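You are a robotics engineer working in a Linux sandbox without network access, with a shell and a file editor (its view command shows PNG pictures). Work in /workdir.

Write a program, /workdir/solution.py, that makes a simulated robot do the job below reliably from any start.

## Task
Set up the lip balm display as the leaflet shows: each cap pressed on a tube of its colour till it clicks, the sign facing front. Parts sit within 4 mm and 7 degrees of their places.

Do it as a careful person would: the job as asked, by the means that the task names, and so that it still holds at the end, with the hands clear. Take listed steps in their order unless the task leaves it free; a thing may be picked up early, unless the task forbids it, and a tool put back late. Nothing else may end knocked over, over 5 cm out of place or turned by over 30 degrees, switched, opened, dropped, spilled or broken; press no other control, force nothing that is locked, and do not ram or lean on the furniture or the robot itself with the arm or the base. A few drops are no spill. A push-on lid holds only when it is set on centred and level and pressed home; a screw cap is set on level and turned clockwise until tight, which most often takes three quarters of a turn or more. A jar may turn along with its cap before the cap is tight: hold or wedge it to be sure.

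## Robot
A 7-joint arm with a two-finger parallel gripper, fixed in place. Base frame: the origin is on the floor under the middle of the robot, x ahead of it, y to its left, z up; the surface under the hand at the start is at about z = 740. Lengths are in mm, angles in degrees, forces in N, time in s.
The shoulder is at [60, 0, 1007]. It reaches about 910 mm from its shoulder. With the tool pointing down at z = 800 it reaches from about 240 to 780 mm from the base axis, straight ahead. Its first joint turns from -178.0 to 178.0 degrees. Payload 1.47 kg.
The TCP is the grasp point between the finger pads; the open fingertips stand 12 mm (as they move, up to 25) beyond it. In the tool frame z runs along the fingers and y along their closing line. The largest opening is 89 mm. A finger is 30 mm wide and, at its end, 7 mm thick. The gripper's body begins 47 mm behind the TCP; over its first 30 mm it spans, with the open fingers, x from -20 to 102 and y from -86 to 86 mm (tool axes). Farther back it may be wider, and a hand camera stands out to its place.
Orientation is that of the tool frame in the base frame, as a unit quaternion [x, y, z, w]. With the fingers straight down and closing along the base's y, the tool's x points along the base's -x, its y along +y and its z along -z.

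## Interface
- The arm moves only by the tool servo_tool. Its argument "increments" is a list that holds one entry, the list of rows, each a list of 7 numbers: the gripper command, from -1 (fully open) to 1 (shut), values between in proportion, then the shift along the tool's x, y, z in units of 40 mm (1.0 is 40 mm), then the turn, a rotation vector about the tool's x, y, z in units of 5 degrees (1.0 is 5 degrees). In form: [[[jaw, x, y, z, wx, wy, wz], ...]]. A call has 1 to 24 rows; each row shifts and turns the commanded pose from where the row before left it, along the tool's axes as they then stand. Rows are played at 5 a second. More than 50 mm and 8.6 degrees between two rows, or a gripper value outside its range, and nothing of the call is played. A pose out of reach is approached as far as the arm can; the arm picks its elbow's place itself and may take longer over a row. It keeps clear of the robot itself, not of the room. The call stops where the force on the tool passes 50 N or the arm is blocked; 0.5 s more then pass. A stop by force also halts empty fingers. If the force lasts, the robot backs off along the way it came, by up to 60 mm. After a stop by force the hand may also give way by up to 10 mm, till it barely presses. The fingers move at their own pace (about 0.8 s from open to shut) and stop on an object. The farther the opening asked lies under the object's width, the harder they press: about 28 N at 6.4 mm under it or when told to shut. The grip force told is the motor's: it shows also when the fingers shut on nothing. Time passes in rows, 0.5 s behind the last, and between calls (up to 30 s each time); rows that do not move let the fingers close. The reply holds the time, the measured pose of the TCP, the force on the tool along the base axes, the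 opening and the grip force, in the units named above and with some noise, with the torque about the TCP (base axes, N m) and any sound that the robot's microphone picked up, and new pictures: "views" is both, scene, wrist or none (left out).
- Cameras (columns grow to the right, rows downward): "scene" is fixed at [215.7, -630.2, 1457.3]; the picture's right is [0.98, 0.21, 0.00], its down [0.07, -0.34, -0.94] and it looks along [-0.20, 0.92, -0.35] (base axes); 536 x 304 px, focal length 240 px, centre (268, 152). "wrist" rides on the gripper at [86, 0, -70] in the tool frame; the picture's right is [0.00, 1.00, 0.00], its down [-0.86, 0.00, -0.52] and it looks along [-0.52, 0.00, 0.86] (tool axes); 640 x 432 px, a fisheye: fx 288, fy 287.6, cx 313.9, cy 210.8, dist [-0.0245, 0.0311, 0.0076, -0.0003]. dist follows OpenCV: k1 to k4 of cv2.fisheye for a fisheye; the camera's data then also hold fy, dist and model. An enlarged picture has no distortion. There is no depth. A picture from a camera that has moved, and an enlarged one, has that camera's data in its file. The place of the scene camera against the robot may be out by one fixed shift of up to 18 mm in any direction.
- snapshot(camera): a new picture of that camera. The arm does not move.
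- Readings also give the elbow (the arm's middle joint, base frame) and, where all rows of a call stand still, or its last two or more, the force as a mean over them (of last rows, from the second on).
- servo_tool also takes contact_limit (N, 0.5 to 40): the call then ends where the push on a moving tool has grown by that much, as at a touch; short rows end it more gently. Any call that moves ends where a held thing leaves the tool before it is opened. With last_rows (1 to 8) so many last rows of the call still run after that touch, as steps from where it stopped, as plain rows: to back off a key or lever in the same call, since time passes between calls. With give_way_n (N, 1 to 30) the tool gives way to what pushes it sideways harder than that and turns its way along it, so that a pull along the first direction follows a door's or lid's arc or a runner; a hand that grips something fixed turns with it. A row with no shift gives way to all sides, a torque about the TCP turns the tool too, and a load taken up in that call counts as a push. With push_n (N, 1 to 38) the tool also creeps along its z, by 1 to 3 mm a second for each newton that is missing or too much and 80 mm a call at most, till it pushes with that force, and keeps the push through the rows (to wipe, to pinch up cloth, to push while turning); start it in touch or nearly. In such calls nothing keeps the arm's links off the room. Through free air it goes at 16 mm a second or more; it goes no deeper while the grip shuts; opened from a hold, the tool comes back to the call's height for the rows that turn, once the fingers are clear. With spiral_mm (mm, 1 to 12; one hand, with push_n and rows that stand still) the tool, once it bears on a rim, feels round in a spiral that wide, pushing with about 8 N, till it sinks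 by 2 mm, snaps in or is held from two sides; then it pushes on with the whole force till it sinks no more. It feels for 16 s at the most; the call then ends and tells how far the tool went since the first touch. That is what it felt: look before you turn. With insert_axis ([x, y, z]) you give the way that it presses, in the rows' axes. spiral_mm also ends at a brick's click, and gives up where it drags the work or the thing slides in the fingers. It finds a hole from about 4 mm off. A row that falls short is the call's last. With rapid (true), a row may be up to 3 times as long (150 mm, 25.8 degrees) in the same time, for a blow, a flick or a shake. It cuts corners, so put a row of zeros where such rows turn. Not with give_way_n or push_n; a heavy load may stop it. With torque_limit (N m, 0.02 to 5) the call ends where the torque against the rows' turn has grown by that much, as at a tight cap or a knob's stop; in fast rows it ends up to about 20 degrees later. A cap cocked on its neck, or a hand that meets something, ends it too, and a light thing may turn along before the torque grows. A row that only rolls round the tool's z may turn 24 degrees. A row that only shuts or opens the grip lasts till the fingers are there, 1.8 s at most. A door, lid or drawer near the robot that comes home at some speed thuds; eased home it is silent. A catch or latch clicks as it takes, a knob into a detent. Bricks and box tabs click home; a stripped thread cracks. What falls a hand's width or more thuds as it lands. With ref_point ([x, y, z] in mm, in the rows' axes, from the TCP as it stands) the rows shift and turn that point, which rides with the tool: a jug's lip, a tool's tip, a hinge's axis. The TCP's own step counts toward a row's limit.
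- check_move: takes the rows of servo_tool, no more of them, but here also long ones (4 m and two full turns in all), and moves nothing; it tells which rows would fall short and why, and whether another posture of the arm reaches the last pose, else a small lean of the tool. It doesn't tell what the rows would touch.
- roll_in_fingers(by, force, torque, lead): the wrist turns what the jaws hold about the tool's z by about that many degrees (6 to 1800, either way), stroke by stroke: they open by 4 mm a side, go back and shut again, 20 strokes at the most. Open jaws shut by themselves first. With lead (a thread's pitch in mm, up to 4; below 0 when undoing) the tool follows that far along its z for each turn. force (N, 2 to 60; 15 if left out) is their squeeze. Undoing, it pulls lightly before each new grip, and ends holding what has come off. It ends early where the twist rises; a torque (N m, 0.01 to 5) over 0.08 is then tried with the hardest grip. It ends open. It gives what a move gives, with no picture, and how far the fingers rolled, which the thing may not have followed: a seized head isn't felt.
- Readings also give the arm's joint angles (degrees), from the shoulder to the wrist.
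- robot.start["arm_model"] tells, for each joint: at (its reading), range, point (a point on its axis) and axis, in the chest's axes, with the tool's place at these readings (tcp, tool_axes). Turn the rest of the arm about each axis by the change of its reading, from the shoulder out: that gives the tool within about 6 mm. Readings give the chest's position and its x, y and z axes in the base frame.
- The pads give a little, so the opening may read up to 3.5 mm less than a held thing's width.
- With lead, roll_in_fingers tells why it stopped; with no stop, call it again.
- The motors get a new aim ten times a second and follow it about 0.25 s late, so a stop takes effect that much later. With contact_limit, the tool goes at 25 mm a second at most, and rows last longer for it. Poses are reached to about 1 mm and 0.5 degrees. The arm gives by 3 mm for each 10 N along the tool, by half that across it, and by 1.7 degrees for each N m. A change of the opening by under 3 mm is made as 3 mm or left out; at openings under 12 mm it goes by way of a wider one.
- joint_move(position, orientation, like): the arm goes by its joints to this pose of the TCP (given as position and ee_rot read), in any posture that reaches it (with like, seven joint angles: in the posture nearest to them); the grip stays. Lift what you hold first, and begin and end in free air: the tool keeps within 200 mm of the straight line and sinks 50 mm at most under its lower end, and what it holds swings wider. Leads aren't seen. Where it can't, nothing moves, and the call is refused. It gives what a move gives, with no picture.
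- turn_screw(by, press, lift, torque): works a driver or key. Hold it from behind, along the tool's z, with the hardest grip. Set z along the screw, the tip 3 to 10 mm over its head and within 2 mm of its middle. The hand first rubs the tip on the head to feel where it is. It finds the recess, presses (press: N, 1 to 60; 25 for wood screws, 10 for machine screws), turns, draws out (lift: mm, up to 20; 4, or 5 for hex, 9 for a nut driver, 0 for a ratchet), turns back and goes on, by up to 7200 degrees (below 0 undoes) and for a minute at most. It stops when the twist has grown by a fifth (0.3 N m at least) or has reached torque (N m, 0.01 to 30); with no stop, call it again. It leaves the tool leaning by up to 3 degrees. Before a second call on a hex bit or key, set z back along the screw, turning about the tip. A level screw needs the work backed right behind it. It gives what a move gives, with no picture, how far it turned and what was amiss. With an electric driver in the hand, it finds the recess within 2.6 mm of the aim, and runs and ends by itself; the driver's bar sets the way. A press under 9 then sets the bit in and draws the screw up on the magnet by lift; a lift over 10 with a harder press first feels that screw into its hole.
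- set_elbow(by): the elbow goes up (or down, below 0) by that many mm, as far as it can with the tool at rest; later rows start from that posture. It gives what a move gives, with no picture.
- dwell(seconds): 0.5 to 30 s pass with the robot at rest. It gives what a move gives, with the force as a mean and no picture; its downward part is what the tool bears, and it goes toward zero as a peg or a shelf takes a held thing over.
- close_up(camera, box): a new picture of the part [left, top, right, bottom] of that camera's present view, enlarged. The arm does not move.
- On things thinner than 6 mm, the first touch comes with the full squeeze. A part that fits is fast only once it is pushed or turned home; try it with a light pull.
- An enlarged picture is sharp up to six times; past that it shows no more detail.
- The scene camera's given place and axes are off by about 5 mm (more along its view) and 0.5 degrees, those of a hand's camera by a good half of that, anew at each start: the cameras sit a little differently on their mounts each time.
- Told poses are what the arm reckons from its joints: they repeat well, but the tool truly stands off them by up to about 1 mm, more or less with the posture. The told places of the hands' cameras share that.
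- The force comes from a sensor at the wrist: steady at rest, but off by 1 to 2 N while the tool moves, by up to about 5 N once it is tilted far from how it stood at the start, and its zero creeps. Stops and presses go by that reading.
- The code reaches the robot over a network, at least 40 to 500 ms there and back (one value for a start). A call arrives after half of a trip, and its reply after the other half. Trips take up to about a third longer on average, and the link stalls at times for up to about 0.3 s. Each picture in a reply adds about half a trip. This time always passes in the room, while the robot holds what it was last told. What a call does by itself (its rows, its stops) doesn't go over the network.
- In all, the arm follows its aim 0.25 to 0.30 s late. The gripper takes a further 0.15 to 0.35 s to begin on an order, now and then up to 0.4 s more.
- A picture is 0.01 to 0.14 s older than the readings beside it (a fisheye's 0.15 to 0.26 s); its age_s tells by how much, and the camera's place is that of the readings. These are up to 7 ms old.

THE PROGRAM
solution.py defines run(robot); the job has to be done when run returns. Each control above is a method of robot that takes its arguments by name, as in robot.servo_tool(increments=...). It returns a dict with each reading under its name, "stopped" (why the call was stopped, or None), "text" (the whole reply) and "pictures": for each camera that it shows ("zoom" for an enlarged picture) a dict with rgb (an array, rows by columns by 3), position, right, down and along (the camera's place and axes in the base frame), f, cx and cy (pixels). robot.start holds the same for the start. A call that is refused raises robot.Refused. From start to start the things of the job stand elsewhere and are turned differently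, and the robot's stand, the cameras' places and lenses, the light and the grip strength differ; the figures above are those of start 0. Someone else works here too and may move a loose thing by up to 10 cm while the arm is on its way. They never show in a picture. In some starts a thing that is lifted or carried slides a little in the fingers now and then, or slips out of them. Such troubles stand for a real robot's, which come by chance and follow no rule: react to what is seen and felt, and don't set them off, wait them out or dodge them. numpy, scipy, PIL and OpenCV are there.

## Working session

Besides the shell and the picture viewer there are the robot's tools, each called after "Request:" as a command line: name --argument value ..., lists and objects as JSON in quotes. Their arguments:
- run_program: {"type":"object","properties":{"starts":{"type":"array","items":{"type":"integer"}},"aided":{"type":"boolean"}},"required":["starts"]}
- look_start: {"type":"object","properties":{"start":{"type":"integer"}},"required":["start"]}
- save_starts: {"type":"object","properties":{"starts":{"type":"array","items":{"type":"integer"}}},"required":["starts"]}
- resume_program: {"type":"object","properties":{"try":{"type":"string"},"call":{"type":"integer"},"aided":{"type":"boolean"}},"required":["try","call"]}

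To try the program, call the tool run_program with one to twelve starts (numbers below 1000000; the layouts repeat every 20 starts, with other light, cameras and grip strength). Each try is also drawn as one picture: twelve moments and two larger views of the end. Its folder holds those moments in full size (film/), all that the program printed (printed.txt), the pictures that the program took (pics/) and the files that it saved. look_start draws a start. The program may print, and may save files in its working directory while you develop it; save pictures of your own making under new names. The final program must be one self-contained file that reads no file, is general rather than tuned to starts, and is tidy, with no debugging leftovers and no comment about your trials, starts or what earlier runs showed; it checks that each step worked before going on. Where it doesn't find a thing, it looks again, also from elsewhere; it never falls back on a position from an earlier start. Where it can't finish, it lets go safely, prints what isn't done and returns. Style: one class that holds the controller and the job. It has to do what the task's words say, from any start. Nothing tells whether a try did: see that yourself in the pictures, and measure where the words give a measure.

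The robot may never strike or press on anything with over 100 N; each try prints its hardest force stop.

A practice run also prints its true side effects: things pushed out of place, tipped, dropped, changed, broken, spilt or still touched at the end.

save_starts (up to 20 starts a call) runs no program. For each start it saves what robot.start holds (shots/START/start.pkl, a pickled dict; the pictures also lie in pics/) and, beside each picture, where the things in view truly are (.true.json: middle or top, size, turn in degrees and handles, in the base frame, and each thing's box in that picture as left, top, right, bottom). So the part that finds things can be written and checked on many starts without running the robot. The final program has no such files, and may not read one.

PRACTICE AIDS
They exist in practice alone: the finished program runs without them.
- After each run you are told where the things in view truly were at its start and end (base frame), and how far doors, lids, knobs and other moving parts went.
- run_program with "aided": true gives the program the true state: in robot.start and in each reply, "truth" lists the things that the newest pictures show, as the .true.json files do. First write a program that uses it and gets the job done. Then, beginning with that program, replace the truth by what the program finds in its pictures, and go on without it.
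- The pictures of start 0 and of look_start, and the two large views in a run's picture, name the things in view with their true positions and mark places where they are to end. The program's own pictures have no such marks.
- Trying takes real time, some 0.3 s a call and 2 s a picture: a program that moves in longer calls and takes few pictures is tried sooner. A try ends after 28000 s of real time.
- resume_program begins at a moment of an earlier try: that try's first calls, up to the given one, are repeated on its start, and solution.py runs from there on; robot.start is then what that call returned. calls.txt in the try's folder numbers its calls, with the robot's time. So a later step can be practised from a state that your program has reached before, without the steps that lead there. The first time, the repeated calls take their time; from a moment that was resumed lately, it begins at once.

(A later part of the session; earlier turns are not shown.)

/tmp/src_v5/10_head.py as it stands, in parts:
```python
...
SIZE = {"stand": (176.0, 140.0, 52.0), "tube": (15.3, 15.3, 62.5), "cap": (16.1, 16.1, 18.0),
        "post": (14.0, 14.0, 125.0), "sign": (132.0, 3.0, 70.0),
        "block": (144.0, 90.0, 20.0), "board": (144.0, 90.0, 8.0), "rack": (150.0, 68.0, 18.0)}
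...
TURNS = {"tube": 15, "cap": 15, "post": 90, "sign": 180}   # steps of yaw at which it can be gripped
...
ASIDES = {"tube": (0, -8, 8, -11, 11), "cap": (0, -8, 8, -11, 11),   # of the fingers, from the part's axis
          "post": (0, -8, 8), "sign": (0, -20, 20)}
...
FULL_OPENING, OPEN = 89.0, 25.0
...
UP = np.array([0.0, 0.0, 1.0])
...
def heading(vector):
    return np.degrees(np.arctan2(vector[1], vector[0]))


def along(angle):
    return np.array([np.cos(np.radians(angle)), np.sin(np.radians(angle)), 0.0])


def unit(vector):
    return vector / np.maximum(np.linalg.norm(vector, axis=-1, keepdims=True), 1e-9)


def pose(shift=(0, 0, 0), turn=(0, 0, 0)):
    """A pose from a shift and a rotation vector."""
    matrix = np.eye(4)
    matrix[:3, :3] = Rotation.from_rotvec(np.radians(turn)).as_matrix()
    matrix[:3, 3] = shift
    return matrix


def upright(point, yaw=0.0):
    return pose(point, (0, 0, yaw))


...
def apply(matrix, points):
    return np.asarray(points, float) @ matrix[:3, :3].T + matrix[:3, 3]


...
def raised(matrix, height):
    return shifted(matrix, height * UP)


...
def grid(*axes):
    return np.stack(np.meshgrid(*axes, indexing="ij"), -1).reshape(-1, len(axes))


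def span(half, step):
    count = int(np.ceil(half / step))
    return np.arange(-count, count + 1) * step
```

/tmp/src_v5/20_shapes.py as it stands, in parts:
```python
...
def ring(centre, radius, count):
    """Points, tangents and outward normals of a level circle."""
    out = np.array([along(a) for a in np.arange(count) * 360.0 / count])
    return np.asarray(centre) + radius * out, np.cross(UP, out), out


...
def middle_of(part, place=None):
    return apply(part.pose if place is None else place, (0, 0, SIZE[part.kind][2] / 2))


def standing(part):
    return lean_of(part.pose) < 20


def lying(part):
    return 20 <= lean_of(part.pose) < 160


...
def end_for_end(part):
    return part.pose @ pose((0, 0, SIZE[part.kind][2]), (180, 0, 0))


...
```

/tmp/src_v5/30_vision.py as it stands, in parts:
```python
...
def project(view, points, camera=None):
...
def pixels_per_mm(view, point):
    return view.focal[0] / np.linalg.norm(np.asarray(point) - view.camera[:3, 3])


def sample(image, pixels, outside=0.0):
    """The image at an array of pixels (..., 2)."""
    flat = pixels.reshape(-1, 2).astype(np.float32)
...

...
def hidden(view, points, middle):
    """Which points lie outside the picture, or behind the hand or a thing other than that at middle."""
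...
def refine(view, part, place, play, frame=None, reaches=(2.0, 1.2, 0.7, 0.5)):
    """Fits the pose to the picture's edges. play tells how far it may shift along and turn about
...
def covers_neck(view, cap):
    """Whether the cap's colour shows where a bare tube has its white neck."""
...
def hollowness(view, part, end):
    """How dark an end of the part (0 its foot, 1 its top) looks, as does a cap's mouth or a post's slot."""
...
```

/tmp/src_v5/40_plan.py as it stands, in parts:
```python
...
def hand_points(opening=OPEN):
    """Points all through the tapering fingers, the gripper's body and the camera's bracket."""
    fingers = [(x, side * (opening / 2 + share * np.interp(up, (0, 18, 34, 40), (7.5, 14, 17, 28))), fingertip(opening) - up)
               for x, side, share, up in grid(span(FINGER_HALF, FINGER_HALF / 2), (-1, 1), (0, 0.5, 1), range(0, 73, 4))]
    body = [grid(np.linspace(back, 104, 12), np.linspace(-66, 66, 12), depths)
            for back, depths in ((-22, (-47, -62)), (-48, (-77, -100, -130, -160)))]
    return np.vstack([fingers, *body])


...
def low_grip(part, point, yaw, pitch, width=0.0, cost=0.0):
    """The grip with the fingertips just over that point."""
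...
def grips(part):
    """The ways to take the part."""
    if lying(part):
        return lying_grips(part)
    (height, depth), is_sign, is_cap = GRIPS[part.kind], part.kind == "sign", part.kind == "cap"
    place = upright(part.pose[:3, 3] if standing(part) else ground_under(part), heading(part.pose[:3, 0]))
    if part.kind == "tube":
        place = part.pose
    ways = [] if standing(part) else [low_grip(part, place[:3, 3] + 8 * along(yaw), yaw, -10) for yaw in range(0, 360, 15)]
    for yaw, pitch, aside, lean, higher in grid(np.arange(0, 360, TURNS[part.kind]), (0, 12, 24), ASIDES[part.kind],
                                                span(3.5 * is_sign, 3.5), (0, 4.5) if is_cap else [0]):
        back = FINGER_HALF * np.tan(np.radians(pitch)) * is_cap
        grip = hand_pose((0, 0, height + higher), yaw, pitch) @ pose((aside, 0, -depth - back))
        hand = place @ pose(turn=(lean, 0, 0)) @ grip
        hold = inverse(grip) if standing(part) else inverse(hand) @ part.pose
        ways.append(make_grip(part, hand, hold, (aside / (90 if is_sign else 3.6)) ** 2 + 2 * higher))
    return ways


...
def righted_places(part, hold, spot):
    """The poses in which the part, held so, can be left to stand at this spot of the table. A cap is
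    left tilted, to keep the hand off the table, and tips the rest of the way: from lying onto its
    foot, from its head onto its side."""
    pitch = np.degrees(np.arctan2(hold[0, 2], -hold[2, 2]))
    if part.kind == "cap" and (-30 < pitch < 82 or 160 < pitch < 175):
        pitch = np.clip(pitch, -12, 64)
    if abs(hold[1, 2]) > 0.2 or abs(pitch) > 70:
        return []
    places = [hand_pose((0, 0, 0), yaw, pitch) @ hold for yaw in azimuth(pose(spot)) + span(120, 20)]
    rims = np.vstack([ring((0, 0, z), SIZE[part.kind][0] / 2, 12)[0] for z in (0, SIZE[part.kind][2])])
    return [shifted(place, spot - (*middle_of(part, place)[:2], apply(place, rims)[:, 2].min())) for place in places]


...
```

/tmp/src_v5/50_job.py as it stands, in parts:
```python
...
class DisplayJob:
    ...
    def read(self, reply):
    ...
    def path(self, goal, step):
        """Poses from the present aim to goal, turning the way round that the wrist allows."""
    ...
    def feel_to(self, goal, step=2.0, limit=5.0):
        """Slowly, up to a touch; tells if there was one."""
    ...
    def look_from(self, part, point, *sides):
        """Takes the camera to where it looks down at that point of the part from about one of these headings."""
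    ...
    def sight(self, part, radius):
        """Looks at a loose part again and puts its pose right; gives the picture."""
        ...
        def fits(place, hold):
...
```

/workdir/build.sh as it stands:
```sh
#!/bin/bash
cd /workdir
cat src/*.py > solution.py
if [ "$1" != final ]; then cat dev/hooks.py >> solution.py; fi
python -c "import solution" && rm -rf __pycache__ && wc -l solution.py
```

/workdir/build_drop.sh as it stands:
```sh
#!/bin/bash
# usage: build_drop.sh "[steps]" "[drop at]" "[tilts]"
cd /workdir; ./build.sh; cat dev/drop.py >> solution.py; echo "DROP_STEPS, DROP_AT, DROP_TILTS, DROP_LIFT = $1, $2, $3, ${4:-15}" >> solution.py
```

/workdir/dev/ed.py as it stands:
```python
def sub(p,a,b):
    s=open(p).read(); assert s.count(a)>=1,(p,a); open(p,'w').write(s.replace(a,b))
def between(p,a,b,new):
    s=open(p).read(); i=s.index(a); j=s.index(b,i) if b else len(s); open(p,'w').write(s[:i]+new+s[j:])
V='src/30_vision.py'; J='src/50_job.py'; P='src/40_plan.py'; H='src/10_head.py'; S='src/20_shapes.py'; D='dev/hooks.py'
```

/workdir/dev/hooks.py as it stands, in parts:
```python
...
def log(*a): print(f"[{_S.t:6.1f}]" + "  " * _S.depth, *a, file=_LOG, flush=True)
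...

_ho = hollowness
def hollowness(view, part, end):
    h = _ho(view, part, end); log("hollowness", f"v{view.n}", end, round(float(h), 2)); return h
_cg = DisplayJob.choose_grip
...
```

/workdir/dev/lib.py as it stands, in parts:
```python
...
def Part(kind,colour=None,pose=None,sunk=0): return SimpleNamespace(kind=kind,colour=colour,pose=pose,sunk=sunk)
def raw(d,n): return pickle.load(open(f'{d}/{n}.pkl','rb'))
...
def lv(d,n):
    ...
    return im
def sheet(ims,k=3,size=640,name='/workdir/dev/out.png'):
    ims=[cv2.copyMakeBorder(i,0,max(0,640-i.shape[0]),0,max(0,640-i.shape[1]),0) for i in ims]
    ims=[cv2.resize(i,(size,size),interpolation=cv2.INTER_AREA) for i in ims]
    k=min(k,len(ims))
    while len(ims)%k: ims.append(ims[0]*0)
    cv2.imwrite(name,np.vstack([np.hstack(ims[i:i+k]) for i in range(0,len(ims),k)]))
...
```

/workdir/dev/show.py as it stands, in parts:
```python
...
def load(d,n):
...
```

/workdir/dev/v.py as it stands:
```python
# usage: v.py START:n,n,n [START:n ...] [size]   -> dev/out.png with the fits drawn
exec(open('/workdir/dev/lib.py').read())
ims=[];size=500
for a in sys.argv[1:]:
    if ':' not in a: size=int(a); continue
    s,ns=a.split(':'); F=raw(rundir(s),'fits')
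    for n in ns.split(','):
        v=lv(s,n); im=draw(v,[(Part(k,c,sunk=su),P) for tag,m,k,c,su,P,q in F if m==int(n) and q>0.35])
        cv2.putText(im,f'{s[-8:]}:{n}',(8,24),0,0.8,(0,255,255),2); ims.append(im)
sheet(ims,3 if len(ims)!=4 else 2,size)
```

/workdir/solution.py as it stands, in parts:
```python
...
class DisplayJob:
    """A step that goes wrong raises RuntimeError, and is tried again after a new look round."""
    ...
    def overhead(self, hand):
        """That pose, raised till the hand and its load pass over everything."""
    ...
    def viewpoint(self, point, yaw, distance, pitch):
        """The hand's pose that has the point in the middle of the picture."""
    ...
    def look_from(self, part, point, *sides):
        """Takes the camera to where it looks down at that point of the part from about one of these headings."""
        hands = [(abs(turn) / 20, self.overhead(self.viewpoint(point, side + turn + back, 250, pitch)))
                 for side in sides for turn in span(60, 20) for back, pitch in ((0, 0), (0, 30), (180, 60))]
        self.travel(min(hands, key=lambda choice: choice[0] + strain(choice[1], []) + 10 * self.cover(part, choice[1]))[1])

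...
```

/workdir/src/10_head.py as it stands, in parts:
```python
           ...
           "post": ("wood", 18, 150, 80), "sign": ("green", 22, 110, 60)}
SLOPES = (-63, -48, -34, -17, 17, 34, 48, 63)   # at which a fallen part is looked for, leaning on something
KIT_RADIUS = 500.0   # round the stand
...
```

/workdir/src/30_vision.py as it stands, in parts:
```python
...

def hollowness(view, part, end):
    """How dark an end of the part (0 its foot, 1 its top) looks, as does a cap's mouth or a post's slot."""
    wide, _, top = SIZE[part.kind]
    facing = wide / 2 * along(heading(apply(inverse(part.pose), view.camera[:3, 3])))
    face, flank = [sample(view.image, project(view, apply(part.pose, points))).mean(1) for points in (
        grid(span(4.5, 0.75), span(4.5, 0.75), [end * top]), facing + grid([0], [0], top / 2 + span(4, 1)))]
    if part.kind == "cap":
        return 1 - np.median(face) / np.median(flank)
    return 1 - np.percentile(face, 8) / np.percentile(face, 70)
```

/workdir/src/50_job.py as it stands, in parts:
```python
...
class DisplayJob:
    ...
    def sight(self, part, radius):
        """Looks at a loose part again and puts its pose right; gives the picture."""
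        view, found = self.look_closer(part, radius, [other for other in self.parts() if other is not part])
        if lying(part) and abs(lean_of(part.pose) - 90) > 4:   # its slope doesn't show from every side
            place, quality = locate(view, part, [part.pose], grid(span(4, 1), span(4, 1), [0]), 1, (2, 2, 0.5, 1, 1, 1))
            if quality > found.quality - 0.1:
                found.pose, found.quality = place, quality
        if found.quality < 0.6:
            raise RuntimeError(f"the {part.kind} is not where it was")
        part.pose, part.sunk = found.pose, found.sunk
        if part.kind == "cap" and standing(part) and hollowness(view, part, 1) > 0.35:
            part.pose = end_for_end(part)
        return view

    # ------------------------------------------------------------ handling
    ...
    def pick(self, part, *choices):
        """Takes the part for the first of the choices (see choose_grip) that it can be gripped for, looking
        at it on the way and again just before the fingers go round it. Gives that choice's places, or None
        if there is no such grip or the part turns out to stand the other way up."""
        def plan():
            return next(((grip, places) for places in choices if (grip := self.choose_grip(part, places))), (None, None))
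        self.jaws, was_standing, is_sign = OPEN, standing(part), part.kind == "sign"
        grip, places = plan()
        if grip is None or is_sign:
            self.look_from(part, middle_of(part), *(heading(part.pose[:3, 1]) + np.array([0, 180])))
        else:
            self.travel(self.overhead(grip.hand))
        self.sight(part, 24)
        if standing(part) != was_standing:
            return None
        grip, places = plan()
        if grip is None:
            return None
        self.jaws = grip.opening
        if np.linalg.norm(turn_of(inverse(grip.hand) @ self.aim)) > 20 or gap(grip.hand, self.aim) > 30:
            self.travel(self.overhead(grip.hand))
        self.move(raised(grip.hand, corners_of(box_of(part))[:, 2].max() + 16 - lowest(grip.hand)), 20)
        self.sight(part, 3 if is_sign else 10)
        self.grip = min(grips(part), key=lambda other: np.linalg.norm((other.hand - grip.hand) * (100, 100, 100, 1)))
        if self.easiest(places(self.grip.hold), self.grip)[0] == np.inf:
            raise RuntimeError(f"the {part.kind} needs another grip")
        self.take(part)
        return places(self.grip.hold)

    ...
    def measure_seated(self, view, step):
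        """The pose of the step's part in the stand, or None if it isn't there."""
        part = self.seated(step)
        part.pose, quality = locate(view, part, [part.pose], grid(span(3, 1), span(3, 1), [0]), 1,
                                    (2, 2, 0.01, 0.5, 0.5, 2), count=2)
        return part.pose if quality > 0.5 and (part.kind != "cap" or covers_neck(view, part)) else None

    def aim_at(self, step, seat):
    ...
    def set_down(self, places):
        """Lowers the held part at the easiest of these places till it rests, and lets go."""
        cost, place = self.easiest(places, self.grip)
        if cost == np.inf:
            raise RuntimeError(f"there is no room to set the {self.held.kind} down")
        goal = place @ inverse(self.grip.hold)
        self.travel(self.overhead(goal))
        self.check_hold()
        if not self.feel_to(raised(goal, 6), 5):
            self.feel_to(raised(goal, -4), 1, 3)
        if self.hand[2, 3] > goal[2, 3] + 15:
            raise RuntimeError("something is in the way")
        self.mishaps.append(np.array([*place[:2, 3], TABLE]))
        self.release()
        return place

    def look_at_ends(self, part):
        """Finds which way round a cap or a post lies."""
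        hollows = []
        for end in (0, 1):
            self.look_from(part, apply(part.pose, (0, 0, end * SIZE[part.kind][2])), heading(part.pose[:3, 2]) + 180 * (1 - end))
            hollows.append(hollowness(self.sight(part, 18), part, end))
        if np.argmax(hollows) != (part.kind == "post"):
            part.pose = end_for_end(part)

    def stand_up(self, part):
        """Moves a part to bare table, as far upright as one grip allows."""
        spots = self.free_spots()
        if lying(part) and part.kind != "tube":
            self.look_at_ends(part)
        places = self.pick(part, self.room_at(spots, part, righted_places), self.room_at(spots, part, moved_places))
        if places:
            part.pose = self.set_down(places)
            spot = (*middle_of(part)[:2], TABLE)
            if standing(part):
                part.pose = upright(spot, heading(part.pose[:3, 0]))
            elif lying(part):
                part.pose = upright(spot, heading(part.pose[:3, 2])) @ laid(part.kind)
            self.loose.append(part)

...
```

```bash
cd /workdir && cat > /tmp/e1.py <<'E'
exec(open('dev/ed.py').read())
between(V,'def hollowness(view, part, end):',None,'''def hollowness(view, part, place):
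    """How sharply a cap's mouth or a post's slot stands out from its border where that pose would have it,
    or nan if that is out of sight."""
    if part.kind == "cap":
        probes = [(place, -UP, [ring((0, 0, z), radius, 24)[0] for radius in (5.3, 7.3)]) for z in span(1.5, 1.5)]
    else:
        top = SIZE["post"][2]
        probes = [(place @ upright((0, 0, 0), roll), face, [line + (0, y, 0) for y in (0, -4.2, 4.2)])
                  for roll in range(0, 360, 90)
                  for face, line in ((UP, grid(range(2, 7), [0], [top])), (along(0), grid([7], [0], top - np.arange(4, 41, 6))))]
    contrasts = []
    for frame, face, lines in probes:
        points = apply(frame, lines)
        facing = unit(view.camera[:3, 3] - points[0].mean(0)) @ frame[:3, :3] @ face
        if facing > 0.15 and hidden(view, points[0], middle_of(part)).mean() < 0.5:
            shades = np.log(sample(view.image, project(view, points)).mean(2) + 0.02)
            steps = np.median(shades[1:] - shades[0], 1)
            contrasts.append(max(steps.min(), -steps.max(), 0))
    return max(contrasts, default=np.nan)
''')
E
python /tmp/e1.py; cat > dev/ends3.py <<'E'
exec(open('/workdir/dev/lib.py').read())
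import re
data=pickle.load(open('/tmp/ends.pkl','rb'))
for kind in ('cap','post'):
    o=[]
    for r,p,d in data:
        if p.kind==kind and r[1]=='look_at_ends':
            v=lv(d,r[3]); o.append(f'{r[0][-2:]}:{r[3]} {hollowness(v,p,p.pose):.2f}/{hollowness(v,p,end_for_end(p)):.2f}')
    print(' | '.join(o))
res={'cap':[],'post':[]}
for d in sorted(glob.glob('/workdir/runs/03[3-9]*')+glob.glob('/workdir/runs/040*')):
    if not os.path.exists(d+'/fits.pkl'): continue
    F=raw(d,'fits'); mode=''; ns=set()
    for l in open(d+'/log.txt'):
        m=re.search(r'> (\w+)',l)
        if m and m.group(1)!='unwind': mode=m.group(1)
        m=re.search(r'loc v(\d+) (cap|post)',l)
        if m and mode=='pick': ns.add(int(m.group(1)))
    for n in sorted(ns):
        f=max([f for f in F if f[1]==n and f[2] in res],key=lambda f:f[6])
        p=Part(f[2],f[3],f[5])
        if f[6]<0.6 or not standing(p): continue
        v=lv(d,n); res[p.kind].append((round(hollowness(v,p,end_for_end(p) if p.kind=='cap' else p.pose),2),d[-11:],n))
for k in res:
    r=sorted(x for x in res[k] if x[0]==x[0]); print(k,len(r),[x for x in res[k] if x[0]!=x[0]],r[-34:] if k=='cap' else r[:16])
E
python dev/ends3.py
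```

```text
47:324 0.19/nan | 47:325 nan/0.73 | 47:330 0.47/nan | 47:331 nan/0.14 | 48:200 0.49/nan | 48:201 nan/0.16 | 66:211 0.43/nan | 66:212 nan/0.13 | 66:216 0.08/nan | 66:217 nan/0.58 | 65:173 0.19/nan | 65:174 nan/nan | 65:215 0.34/nan | 65:216 nan/0.08 | 68:118 nan/nan | 68:119 nan/0.44 | 68:124 0.66/nan | 68:125 nan/0.23 | 68:130 0.42/nan | 68:131 nan/0.17 | 69:507 0.20/nan | 69:508 nan/0.17 | 69:513 0.37/nan | 69:514 nan/0.03 | 70:189 0.51/nan | 70:190 nan/0.17 | 70:232 0.28/nan | 70:233 nan/0.65 | 71:309 0.47/nan | 71:310 nan/0.13 | 71:315 0.57/nan | 71:316 nan/0.15 | 73:461 0.05/nan | 73:462 nan/0.43 | 73:467 0.04/nan | 73:468 nan/0.63 | 74:564 0.64/nan | 74:565 nan/0.05 | 74:570 0.36/nan | 74:571 nan/0.16 | 74:576 0.40/nan | 74:577 nan/0.09 | 82:68 0.83/nan | 82:69 nan/0.06 | 82:74 0.43/nan | 82:75 nan/0.13 | 85:109 0.48/nan | 85:110 nan/0.11 | 01:77 0.42/nan | 01:78 nan/0.12 | 96:247 0.66/nan | 96:248 nan/0.18 | 98:105 nan/nan | 98:106 nan/0.06 | 98:352 0.02/nan | 99:449 0.51/nan | 99:450 nan/0.16 | 99:592 0.62/nan | 99:593 nan/0.04 | 99:598 0.50/nan | 99:599 nan/0.17
60:240 nan/0.56 | 63:71 0.00/0.12 | 63:72 0.02/0.02 | 60:76 0.01/0.56 | 60:77 0.02/0.41 | 60:82 0.70/0.03 | 60:83 0.60/0.02 | 61:72 0.02/0.89 | 61:73 0.03/0.74 | 61:122 0.75/0.01 | 61:123 0.92/0.02 | 69:609 0.01/0.79 | 69:610 0.01/0.62 | 69:641 0.05/0.00 | 69:642 0.04/0.00 | 69:647 0.00/0.25 | 69:648 0.03/0.04 | 96:362 0.01/0.00 | 96:363 0.91/0.00 | 96:398 0.06/0.05 | 96:399 0.05/0.02
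cap 488 [] [(np.float32(0.34), '038_start78', 158), (np.float32(0.34), '40_start101', 82), (np.float32(0.35), '034_start70', 276), (np.float32(0.35), '40_start101', 249), (np.float32(0.36), '040_start96', 315), (np.float32(0.36), '40_start100', 78), (np.float32(0.37), '039_start89', 41), (np.float32(0.38), '033_start68', 88), (np.float32(0.39), '036_start84', 36), (np.float32(0.4), '039_start90', 30), (np.float32(0.42), '034_start72', 260), (np.float32(0.42), '039_start92', 38), (np.float32(0.44), '039_start93', 52), (np.float32(0.45), '036_start82', 79), (np.float32(0.45), '40_start101', 220), (np.float32(0.46), '033_start65', 137), (np.float32(0.46), '036_start82', 103), (np.float32(0.62), '034_start72', 307), (np.float32(0.62), '034_start72', 310), (np.float32(0.69), '034_start72', 311), (np.float32(0.71), '040_start99', 441), (np.float32(0.77), '040_start99', 438), (np.float32(0.79), '036_start85', 105), (np.float32(0.81), '040_start99', 442), (np.float32(0.89), '040_start96', 240), (np.float32(0.92), '036_start85', 106), (np.float32(0.93), '040_start96', 243), (np.float32(0.95), '036_start85', 102), (np.float32(0.96), '034_start71', 302), (np.float32(0.97), '034_start71', 305), (np.float32(1.0), '040_start96', 244), (np.float32(1.06), '034_start71', 306), (np.float32(1.08), '040_start99', 446), (np.float32(1.1), '040_start99', 445)]
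post 112 [] [(np.float32(0.02), '036_start82', 120), (np.float32(0.02), '038_start78', 173), (np.float32(0.02), '039_start94', 72), (np.float32(0.04), '035_start75', 65), (np.float32(0.04), '035_start75', 66), (np.float32(0.04), '036_start77', 70), (np.float32(0.04), '039_start94', 73), (np.float32(0.04), '040_start97', 209), (np.float32(0.04), '040_start97', 210), (np.float32(0.05), '039_start91', 91), (np.float32(0.07), '040_start96', 330), (np.float32(0.07), '040_start96', 402), (np.float32(0.07), '040_start96', 403), (np.float32(0.09), '039_start91', 90), (np.float32(0.11), '039_start95', 71), (np.float32(0.12), '039_start87', 96)]
```

```bash
cd /workdir && cat > dev/tops.py <<'E'
exec(open('/workdir/dev/lib.py').read())
ims=[]
for s,n in [('036_start82',120),('038_start78',173),('039_start94',72),('035_start75',65),('035_start75',66),('036_start77',70),('039_start94',73),('040_start97',209),('039_start91',91),('040_start96',330),('040_start96',402),('040_start96',403)]:
    d='/workdir/runs/'+s; f=max([f for f in raw(d,'fits') if f[1]==n and f[2]=='post'],key=lambda f:f[6]); v=lv(d,n)
    c=apply(f[5],(0,0,125)); x,y=project(v,c); R=int(15*pixels_per_mm(v,c))
    im=cv2.resize(cv2.getRectSubPix(np.ascontiguousarray(v.rgb[...,::-1]),(2*R,2*R),(float(x),float(y))),(200,200),interpolation=cv2.INTER_CUBIC)
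    qs=[refine(v,Part('post',None,f[5],f[4]),f[5]@upright((0,0,0),a),(1,1,.01,.01,.01,1),reaches=(0.7,0.5))[1] for a in (0,90,180,270)]
    cv2.putText(im,f'{s[-2:]}:{n} q{f[6]:.2f}',(2,12),0,0.45,(0,0,255),1); ims.append(im); print(s,n,np.round(qs,2))
cv2.imwrite('dev/out.png',np.vstack([np.hstack(ims[i:i+6]) for i in range(0,len(ims),6)]))
E
python dev/tops.py
```

```text
036_start82 120 [0.9  0.76 0.62 0.76]
038_start78 173 [0.86 0.75 0.67 0.75]
039_start94 72 [0.83 0.75 0.62 0.76]
035_start75 65 [0.92 0.72 0.59 0.72]
035_start75 66 [0.87 0.7  0.57 0.7 ]
036_start77 70 [0.87 0.69 0.67 0.72]
039_start94 73 [0.79 0.73 0.53 0.65]
040_start97 209 [0.89 0.72 0.6  0.73]
039_start91 91 [0.89 0.69 0.56 0.68]
040_start96 330 [0.92 0.76 0.64 0.75]
040_start96 402 [0.73 0.61 0.66 0.67]
040_start96 403 [0.82 0.8  0.68 0.81]
```

View /workdir/dev/out.png

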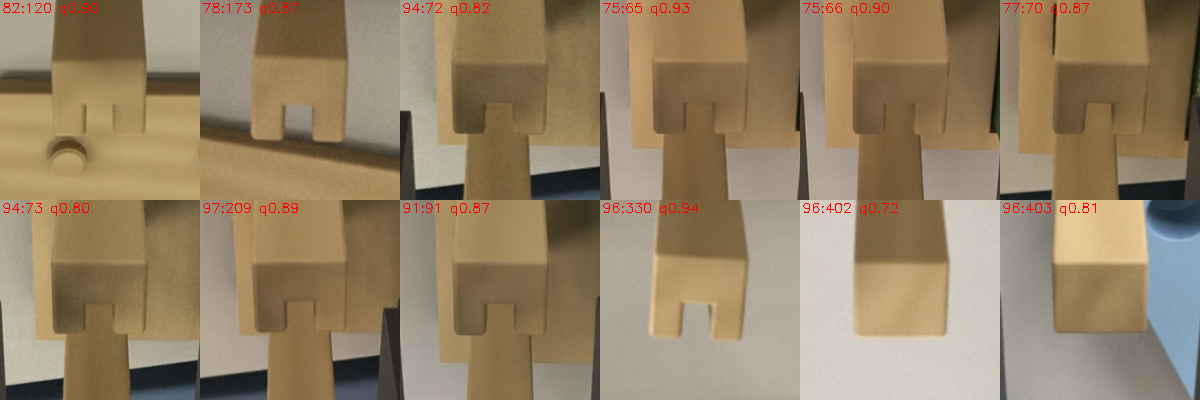

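```bash
cd /workdir && cat > /tmp/e1.py <<'E'
exec(open('dev/ed.py').read())
between(V,'            shades = np.log(sample(view.image, project(view, points))',None,'''            inner, *border = sample(view.image, project(view, points))
            steps = np.linalg.norm(inner - np.clip(inner, np.min(border, 0), np.max(border, 0)), axis=1)
            contrasts.append(np.percentile(steps / np.linalg.norm(border[0] + 0.02, axis=1), 30))
    return max(contrasts, default=np.nan)
''')
E
python /tmp/e1.py; python dev/ends3.py | sed 's/np.float32//g'
```

```text
47:324 0.04/nan | 47:325 nan/0.44 | 47:330 0.30/nan | 47:331 nan/0.08 | 48:200 0.33/nan | 48:201 nan/0.04 | 66:211 0.26/nan | 66:212 nan/0.08 | 66:216 0.07/nan | 66:217 nan/0.39 | 65:173 0.05/nan | 65:174 nan/nan | 65:215 0.24/nan | 65:216 nan/0.09 | 68:118 nan/nan | 68:119 nan/0.21 | 68:124 0.36/nan | 68:125 nan/0.07 | 68:130 0.29/nan | 68:131 nan/0.05 | 69:507 0.12/nan | 69:508 nan/0.09 | 69:513 0.21/nan | 69:514 nan/0.08 | 70:189 0.35/nan | 70:190 nan/0.15 | 70:232 0.04/nan | 70:233 nan/0.32 | 71:309 0.22/nan | 71:310 nan/0.14 | 71:315 0.36/nan | 71:316 nan/0.09 | 73:461 0.09/nan | 73:462 nan/0.30 | 73:467 0.04/nan | 73:468 nan/0.34 | 74:564 0.28/nan | 74:565 nan/0.07 | 74:570 0.25/nan | 74:571 nan/0.08 | 74:576 0.30/nan | 74:577 nan/0.08 | 82:68 0.44/nan | 82:69 nan/0.07 | 82:74 0.29/nan | 82:75 nan/0.05 | 85:109 0.34/nan | 85:110 nan/0.13 | 01:77 0.29/nan | 01:78 nan/0.07 | 96:247 0.43/nan | 96:248 nan/0.08 | 98:105 nan/nan | 98:106 nan/0.07 | 98:352 0.05/nan | 99:449 0.32/nan | 99:450 nan/0.10 | 99:592 0.25/nan | 99:593 nan/0.05 | 99:598 0.34/nan | 99:599 nan/0.07
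60:240 nan/0.41 | 63:71 0.00/0.13 | 63:72 0.01/0.01 | 60:76 0.01/0.42 | 60:77 0.02/0.31 | 60:82 0.48/0.01 | 60:83 0.44/0.00 | 61:72 0.01/0.54 | 61:73 0.01/0.47 | 61:122 0.47/0.01 | 61:123 0.56/0.02 | 69:609 0.00/0.50 | 69:610 0.01/0.42 | 69:641 0.03/0.00 | 69:642 0.03/0.00 | 69:647 0.00/0.18 | 69:648 0.03/0.04 | 96:362 0.01/0.01 | 96:363 0.59/0.00 | 96:398 0.05/0.05 | 96:399 0.05/0.02
cap 488 [] [((0.19), '40_start101', 90), ((0.19), '40_start101', 115), ((0.2), '034_start71', 265), ((0.2), '036_start81', 61), ((0.2), '039_start87', 81), ((0.2), '039_start90', 54), ((0.2), '039_start91', 55), ((0.2), '40_start100', 78), ((0.2), '40_start100', 110), ((0.2), '40_start101', 383), ((0.21), '40_start101', 293), ((0.22), '40_start101', 46), ((0.25), '034_start71', 201), ((0.26), '40_start101', 220), ((0.29), '040_start99', 509), ((0.32), '034_start69', 471), ((0.32), '034_start71', 306), ((0.35), '036_start82', 103), ((0.4), '034_start72', 307), ((0.4), '034_start72', 311), ((0.42), '034_start72', 310), ((0.43), '036_start85', 106), ((0.46), '040_start99', 441), ((0.48), '040_start99', 438), ((0.5), '034_start71', 302), ((0.5), '036_start85', 105), ((0.5), '040_start99', 442), ((0.52), '040_start96', 240), ((0.52), '040_start96', 244), ((0.53), '034_start71', 305), ((0.54), '036_start85', 102), ((0.56), '040_start96', 243), ((0.6), '040_start99', 445), ((0.62), '040_start99', 446)]
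post 112 [] [((0.0), '039_start94', 72), ((0.02), '035_start75', 66), ((0.02), '036_start77', 70), ((0.02), '036_start82', 120), ((0.03), '035_start75', 65), ((0.03), '039_start91', 91), ((0.03), '039_start94', 73), ((0.03), '040_start97', 210), ((0.04), '040_start96', 403), ((0.04), '040_start97', 209), ((0.06), '040_start96', 402), ((0.09), '039_start91', 90), ((0.11), '039_start95', 71), ((0.14), '036_start77', 69), ((0.16), '038_start78', 173), ((0.16), '040_start96', 330)]
```

```bash
cd /workdir && cat > /tmp/e1.py <<'E'
exec(open('dev/ed.py').read())
between(V,'def hollowness(view, part, place):',None,'''def hollowness(view, part, place):
    """How sharply a cap's mouth or a post's slot stands out from its border where that pose would have it;
    an end that is out of sight gets the benefit of the doubt."""
    if part.kind == "cap":
        probes = [(place, -UP, [ring((0, 0, z), radius, 24)[0] for radius in (5.3, 7.3)]) for z in span(1.5 * lying(part), 1.5)]
    else:
        top = SIZE["post"][2]
        probes = [(place @ upright((0, 0, 0), roll), face, [line + (0, y, 0) for y in (0, -4.2, 4.2)])
                  for roll in range(0, 360, 90)
                  for face, line in ((UP, grid(range(2, 7), [0], [top])), (along(0), grid([7], [0], top - np.arange(4, 41, 6))))]
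    contrasts = []
    for frame, face, lines in probes:
        points = apply(frame, lines)
        facing = unit(view.camera[:3, 3] - points[0].mean(0)) @ frame[:3, :3] @ face
        inner, *border = sample(view.image, project(view, points))
        steps = np.linalg.norm(inner - np.clip(inner, np.min(border, 0), np.max(border, 0)), axis=1)
        if facing > 0.15 and hidden(view, points[0], middle_of(part)).mean() < 0.5:
            contrasts.append(np.percentile(steps / np.linalg.norm(border[0] + 0.02, axis=1), 30))
        elif face[2]:
            contrasts.append(FAINTEST_HOLLOW[part.kind])
    return max(contrasts)


def right_way_round(view, part):
    """Above 0 where the picture shows the ends of a cap or a post as its pose has them, below 0 where swapped."""
    return hollowness(view, part, part.pose) - hollowness(view, part, end_for_end(part))
''')
sub(H,'SLOPES = (','FAINTEST_HOLLOW = {"cap": 0.2, "post": 0.1}   # the contrast of a mouth or a slot\nSLOPES = (')
E
python /tmp/e1.py; cat > dev/ends3.py <<'E'
exec(open('/workdir/dev/lib.py').read())
import re
data=pickle.load(open('/tmp/ends.pkl','rb'))
for kind in ('cap','post'):
    o=[]
    for r,p,d in data:
        if p.kind==kind and r[1]=='look_at_ends':
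            v=lv(d,r[3]); o.append(f'{r[0][-2:]}:{r[3]} {right_way_round(v,p):.2f}')
    print(' | '.join(o))
res={('cap',1):[],('cap',2):[],('post',1):[],('post',2):[]}
for d in sorted(glob.glob('/workdir/runs/03[0-9]*')+glob.glob('/workdir/runs/040*')):
    if not os.path.exists(d+'/fits.pkl'): continue
    F=raw(d,'fits'); mode=''; ns={}
    for l in open(d+'/log.txt'):
        m=re.search(r'> (\w+)',l)
        if m and m.group(1)!='unwind': mode=m.group(1); k=0
        m=re.search(r'loc v(\d+) (cap|post)',l)
        if m and mode=='pick' and int(m.group(1)) not in ns: k+=1; ns[int(m.group(1))]=k
    for n in sorted(ns):
        f=max([f for f in F if f[1]==n and f[2] in ('cap','post')],key=lambda f:f[6])
        p=Part(f[2],f[3],f[5])
        if f[6]<0.6 or not standing(p) or f[4]: continue
        v=lv(d,n); res[p.kind,min(ns[n],2)].append((round(float(right_way_round(v,p)),2),d[-6:],n))
for k in res:
    r=sorted(res[k]); print(k,len(r),r[:26])
E
python dev/ends3.py
```

```text
47:324 -0.16 | 47:325 -0.24 | 47:330 0.10 | 47:331 0.12 | 48:200 0.13 | 48:201 0.16 | 66:211 0.06 | 66:212 0.12 | 66:216 -0.13 | 66:217 -0.19 | 65:173 -0.15 | 65:174 0.00 | 65:215 0.04 | 65:216 0.11 | 68:118 0.00 | 68:119 -0.01 | 68:124 0.16 | 68:125 0.13 | 68:130 0.09 | 68:131 0.15 | 69:507 -0.08 | 69:508 0.11 | 69:513 0.01 | 69:514 0.12 | 70:189 0.15 | 70:190 0.05 | 70:232 -0.16 | 70:233 -0.12 | 71:309 0.02 | 71:310 0.06 | 71:315 0.16 | 71:316 0.11 | 73:461 -0.11 | 73:462 -0.10 | 73:467 -0.16 | 73:468 -0.14 | 74:564 0.08 | 74:565 0.13 | 74:570 0.05 | 74:571 0.12 | 74:576 0.10 | 74:577 0.12 | 82:68 0.24 | 82:69 0.13 | 82:74 0.09 | 82:75 0.15 | 85:109 0.14 | 85:110 0.07 | 01:77 0.09 | 01:78 0.13 | 96:247 0.23 | 96:248 0.12 | 98:105 0.00 | 98:106 0.13 | 98:352 -0.15 | 99:449 0.12 | 99:450 0.10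 | 99:592 0.05 | 99:593 0.15 | 99:598 0.14 | 99:599 0.13
60:240 -0.31 | 63:71 -0.03 | 63:72 0.00 | 60:76 -0.32 | 60:77 -0.30 | 60:82 0.47 | 60:83 0.34 | 61:72 -0.44 | 61:73 -0.46 | 61:122 0.46 | 61:123 0.46 | 69:609 -0.40 | 69:610 -0.40 | 69:641 0.00 | 69:642 -0.07 | 69:647 -0.08 | 69:648 -0.07 | 96:362 0.00 | 96:363 0.49 | 96:398 0.05 | 96:399 -0.05
('cap', 1) 278 [(-0.39, 'tart99', 445), (-0.32, 'tart85', 102), (-0.32, 'tart96', 240), (-0.3, 'tart85', 105), (-0.28, 'tart99', 438), (-0.27, 'tart71', 305), (-0.26, 'tart71', 302), (-0.25, 'tart96', 243), (-0.16, 'tart99', 441), (-0.13, 'tart72', 307), (-0.13, 'tart72', 310), (-0.01, 'tart66', 394), (-0.01, 'tart66', 398), (0.01, 'tart66', 352), (0.02, 'tart66', 348), (0.02, 'tart66', 356), (0.02, 'tart66', 405), (0.02, 'tart66', 406), (0.03, 'tart66', 401), (0.03, 'tart72', 461), (0.04, 'tart66', 347), (0.04, 'tart66', 359), (0.04, 'tart66', 402), (0.05, 'tart66', 344), (0.05, 'tart66', 351), (0.05, 'tart66', 409)]
('cap', 2) 256 [(-0.32, 'tart96', 244), (-0.3, 'tart99', 442), (-0.21, 'tart99', 446), (-0.15, 'tart82', 103), (-0.12, 'tart69', 471), (-0.12, 'tart71', 306), (-0.09, 'tart99', 509), (-0.08, 'tart85', 106), (-0.06, 'art101', 220), (-0.05, 'tart71', 201), (-0.02, 'art101', 46), (0.0, 'art100', 78), (0.0, 'art100', 110), (-0.0, 'tart67', 435), (0.0, 'tart71', 265), (-0.0, 'tart81', 61), (0.0, 'tart87', 81), (0.0, 'tart90', 54), (-0.0, 'tart91', 55), (0.01, 'art101', 90), (0.01, 'tart69', 176), (0.01, 'tart78', 158), (0.01, 'tart81', 37), (0.01, 'tart86', 83), (0.01, 'tart89', 65), (0.01, 'tart96', 187)]
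('post', 1) 3 [(-0.04, 'tart96', 402), (0.49, 'tart69', 613), (0.49, 'tart69', 651)]
('post', 2) 3 [(-0.06, 'tart96', 403), (0.28, 'tart69', 614), (0.32, 'tart69', 652)]
```

```bash
cd /workdir && cat > /tmp/e2.py <<'E'
exec(open('dev/ed.py').read())
sub(J,'''        part.pose, part.sunk = found.pose, found.sunk
        if part.kind == "cap" and standing(part) and hollowness(view, part, 1) > 0.35:
            part.pose = end_for_end(part)
        return view
''','''        part.pose, part.sunk = found.pose if standing(part) or lying(part) else end_for_end(found), found.sunk
        return view
''')
sub(J,'''        self.jaws, was_standing, is_sign = OPEN, standing(part), part.kind == "sign"
''','''        self.jaws, is_sign = OPEN, part.kind == "sign"
''')
sub(J,'''        self.sight(part, 24)
        if standing(part) != was_standing:
            return None
''','''        view = self.sight(part, 24)
        doubtful = part.kind in FAINTEST_HOLLOW and not lying(part) and not part.sunk and (self.mishaps or not part.at_home)
        if doubtful and right_way_round(view, part) < -0.02:
            part.pose = end_for_end(part)
            return None
''')
between(J,'        hollows = []\n','    def stand_up','''        evidence = 0.0
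        for side in heading(part.pose[:3, 2]) + np.array([180, 0, 90, 270]):
            if abs(evidence) < 0.15:
                self.look_from(part, middle_of(part) + SIZE[part.kind][2] / 2 * along(side), side)
                evidence += right_way_round(self.sight(part, 18), part)
        if evidence < 0:
            part.pose = end_for_end(part)

''')
sub(J,'self.feel_to(raised(goal, -4), 1, 3)','self.feel_to(raised(goal, -8), 1, 3)')
sub(J,'''        return part.pose if quality > 0.5 and (part.kind != "cap" or covers_neck(view, part)) else None
''','''        fits = quality > (0.8 if part.kind == "sign" else 0.5)
        return part.pose if fits and (part.kind != "cap" or covers_neck(view, part)) else None
''')
sub(P,'''    ways = [] if standing(part) else [low_grip(part, place[:3, 3] + 8 * along(yaw), yaw, -10) for yaw in range(0, 360, 15)]
''','''    yaws, upper_end = np.arange(0, 360, TURNS[part.kind]), apply(place, (0, 0, SIZE[part.kind][2] - 18))
    ways = [low_grip(part, upper_end + 8 * along(yaw), yaw, -10) for yaw in yaws + heading(place[:3, 0]) if not standing(part)]
''')
sub(P,'''    for yaw, pitch, aside, lean, higher in grid(np.arange(0, 360, TURNS[part.kind]), (0, 12, 24), ASIDES[part.kind],
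                                                span(3.5 * is_sign, 3.5), (0, 4.5) if is_cap else [0]):''','''    for yaw, pitch, aside, lean, higher in grid(yaws, (0, 12, 24), ASIDES[part.kind], span(3.5 * is_sign, 3.5),
                                                (0, 4.5) if is_cap else [0]):''')
sub(P,'''A cap is
    left tilted, to keep the hand off the table, and tips the rest of the way: from lying onto its
    foot, from its head onto its side."""''','''To keep the hand
    off the table, some are left tilted and tip the rest of the way: a lying cap onto its foot, a part
    that was on its head onto its side."""''')
sub(P,'if part.kind == "cap" and (-30 < pitch < 82 or 160 < pitch < 175):','if part.kind == "cap" and -30 < pitch < 82 or 160 < pitch < 175:')
sub(P,'''"""Points all through the tapering fingers, the gripper's body and the camera's bracket."""''','''"""Points all through the tapering fingers and between them, the gripper's body and the camera's bracket."""''')
sub(P,'(-1, 1), (0, 0.5, 1), range(0, 73, 4))]','(-1, 0, 1), (0, 0.5, 1), range(0, 73, 4))]')
sub(D,'''_ho = hollowness
def hollowness(view, part, end):
    h = _ho(view, part, end); log("hollowness", f"v{view.n}", end, round(float(h), 2)); return h''','''_ho = right_way_round
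def right_way_round(view, part):
    h = _ho(view, part); log("hollowness (right way round)", f"v{view.n}", round(float(h), 2)); return h''')
E
python /tmp/e2.py; awk '/do_step sign/{f=1} f' runs/039_start89/log.txt | cut -c1-170 | head -50;  python dev/v.py 89:84,85,86,87 500
```

```text
[ 609.9] > do_step sign  call 336
[ 609.9]   > pick sign  call 336
[ 613.3]     loc v84 sign  [736.2 137.3 746. ] yaw -49.1 lean 2.7 q 0.77 
[ 620.2]     loc v85 sign  [738.8 134.9 746. ] yaw -47.7 lean 3.4 q 0.45 
[ 620.2]     !! the sign is not where it was
[ 620.2]   !! the sign is not where it was
[ 620.2] > get_clear call 341
[ 624.6]   > unwind call 343
[ 629.1] > do_step sign  call 345
[ 629.1]   > find_stand call 345
[ 631.5]     loc v86 stand  [500.7 236.8 739.2] yaw 60.0 lean 0.0 q 0.95 
[ 636.4]   > inspect sign call 348
[ 636.4]     loc v87 sign  [457.5 261.8 840. ] yaw 60.0 lean 0.0 q 0.00 
[ 636.4]   > take_stock call 349
[ 636.4]     > unwind call 349
[ 642.6]     loc v88 block blue [322.3 379.6 740. ] yaw 36.6 lean 0.0 q 0.99 
[ 642.6]     loc v88 board wood [564.9  30.6 740. ] yaw 39.0 lean 0.0 q 1.00 
[ 642.6]     loc v88 rack wood [719.9 125.2 740. ] yaw 132.7 lean 0.0 q 0.88 
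[ 642.6]     loc v89 sign  [734.5 136.3 746. ] yaw -47.5 lean 3.8 q 0.99 
[ 642.6]   > pick sign  call 354
[ 650.0]     loc v90 sign  [731.2 137.2 746. ] yaw -47.3 lean 4.3 q 1.00 
[ 656.6]     loc v91 sign  [731.1 136.4 746. ] yaw -47.5 lean 4.5 q 0.98 
[ 661.1]     call 361 {'contact_limit': 5.0} p [730.9, 136.7, 818.8] F [0.1, 0.2, -0.1] w 38.1 q7 42.1 |  | 
[ 665.0]   > set_in sign call 363
[ 671.8]     hold v92 sign  [477.3 251.2 906.6] yaw 59.7 lean 0.4 q 0.82 
[ 671.8]        hold [ 0.27 -0.   72.7 ] -> [ 1.15  0.79 72.69] turn [-0.06  0.23  0.05]
[ 671.8]     loc v92 stand  [499.7 237.2 740. ] yaw 60.0 lean 0.0 q 0.91 
[ 671.8]     > find_hole   call 366
[ 679.6]       call 368 {'contact_limit': 5.0} p [455.5, 261.4, 917.2] F [0.0, 0.1, -0.4] w 2.8 q7 -29.7 |  | 
[ 681.7]       call 369 {'contact_limit': 5.0} p [455.8, 261.2, 912.8] F [-0.5, -0.3, 0.5] w 2.8 q7 -30.0 | row 5: touch | 
[ 681.7]     > release call 369
[ 685.6]   > inspect sign call 371
[ 685.6]     loc v93 sign  [455.9 262.4 840. ] yaw 60.1 lean 0.1 q 1.00 
[ 685.6] > withdraw  call 372
[ 685.6]   > unwind call 372
[ 691.5] end cpu 62
```

View /workdir/dev/out.png

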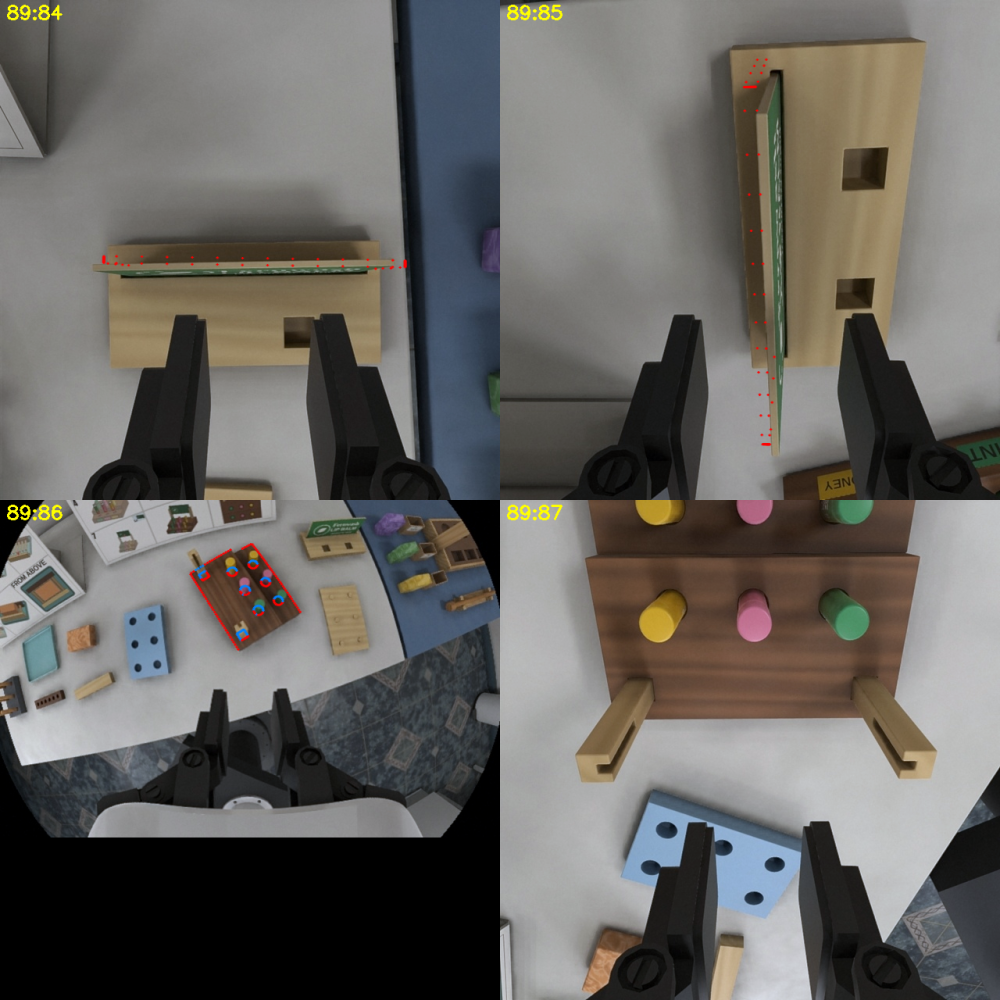

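```bash
cd /workdir && cat > /tmp/e3.py <<'E'
exec(open('dev/ed.py').read())
sub(J,'''        hands = [(abs(turn) / 20, self.overhead(self.viewpoint(point, side + turn + back, 250, pitch)))
                 for side in sides for turn in span(60, 20) for back, pitch in ((0, 0), (0, 30), (180, 60))]
''','''        hands = [(abs(turn) / 20 + steep, self.overhead(self.viewpoint(point, side + turn + back, 250, pitch)))
                 for side in sides for turn in span(60, 20) for back, pitch, steep in ((0, 0, 0), (0, 30, 3), (180, 60, 0))]
''')
E
python /tmp/e3.py; cat > dev/wrong.py <<'E'

_le = DisplayJob.look_at_ends
def look_at_ends(self, part):
    _le(self, part)
    if not getattr(_S, "wronged", False): _S.wronged = True; part.pose = end_for_end(part); log("WRONG ON PURPOSE")
DisplayJob.look_at_ends = look_at_ends
E
./build_drop.sh "[12,13,14]" "[12,13]" "[0]"; cat dev/wrong.py >> solution.py
```

```text
1648 solution.py
```

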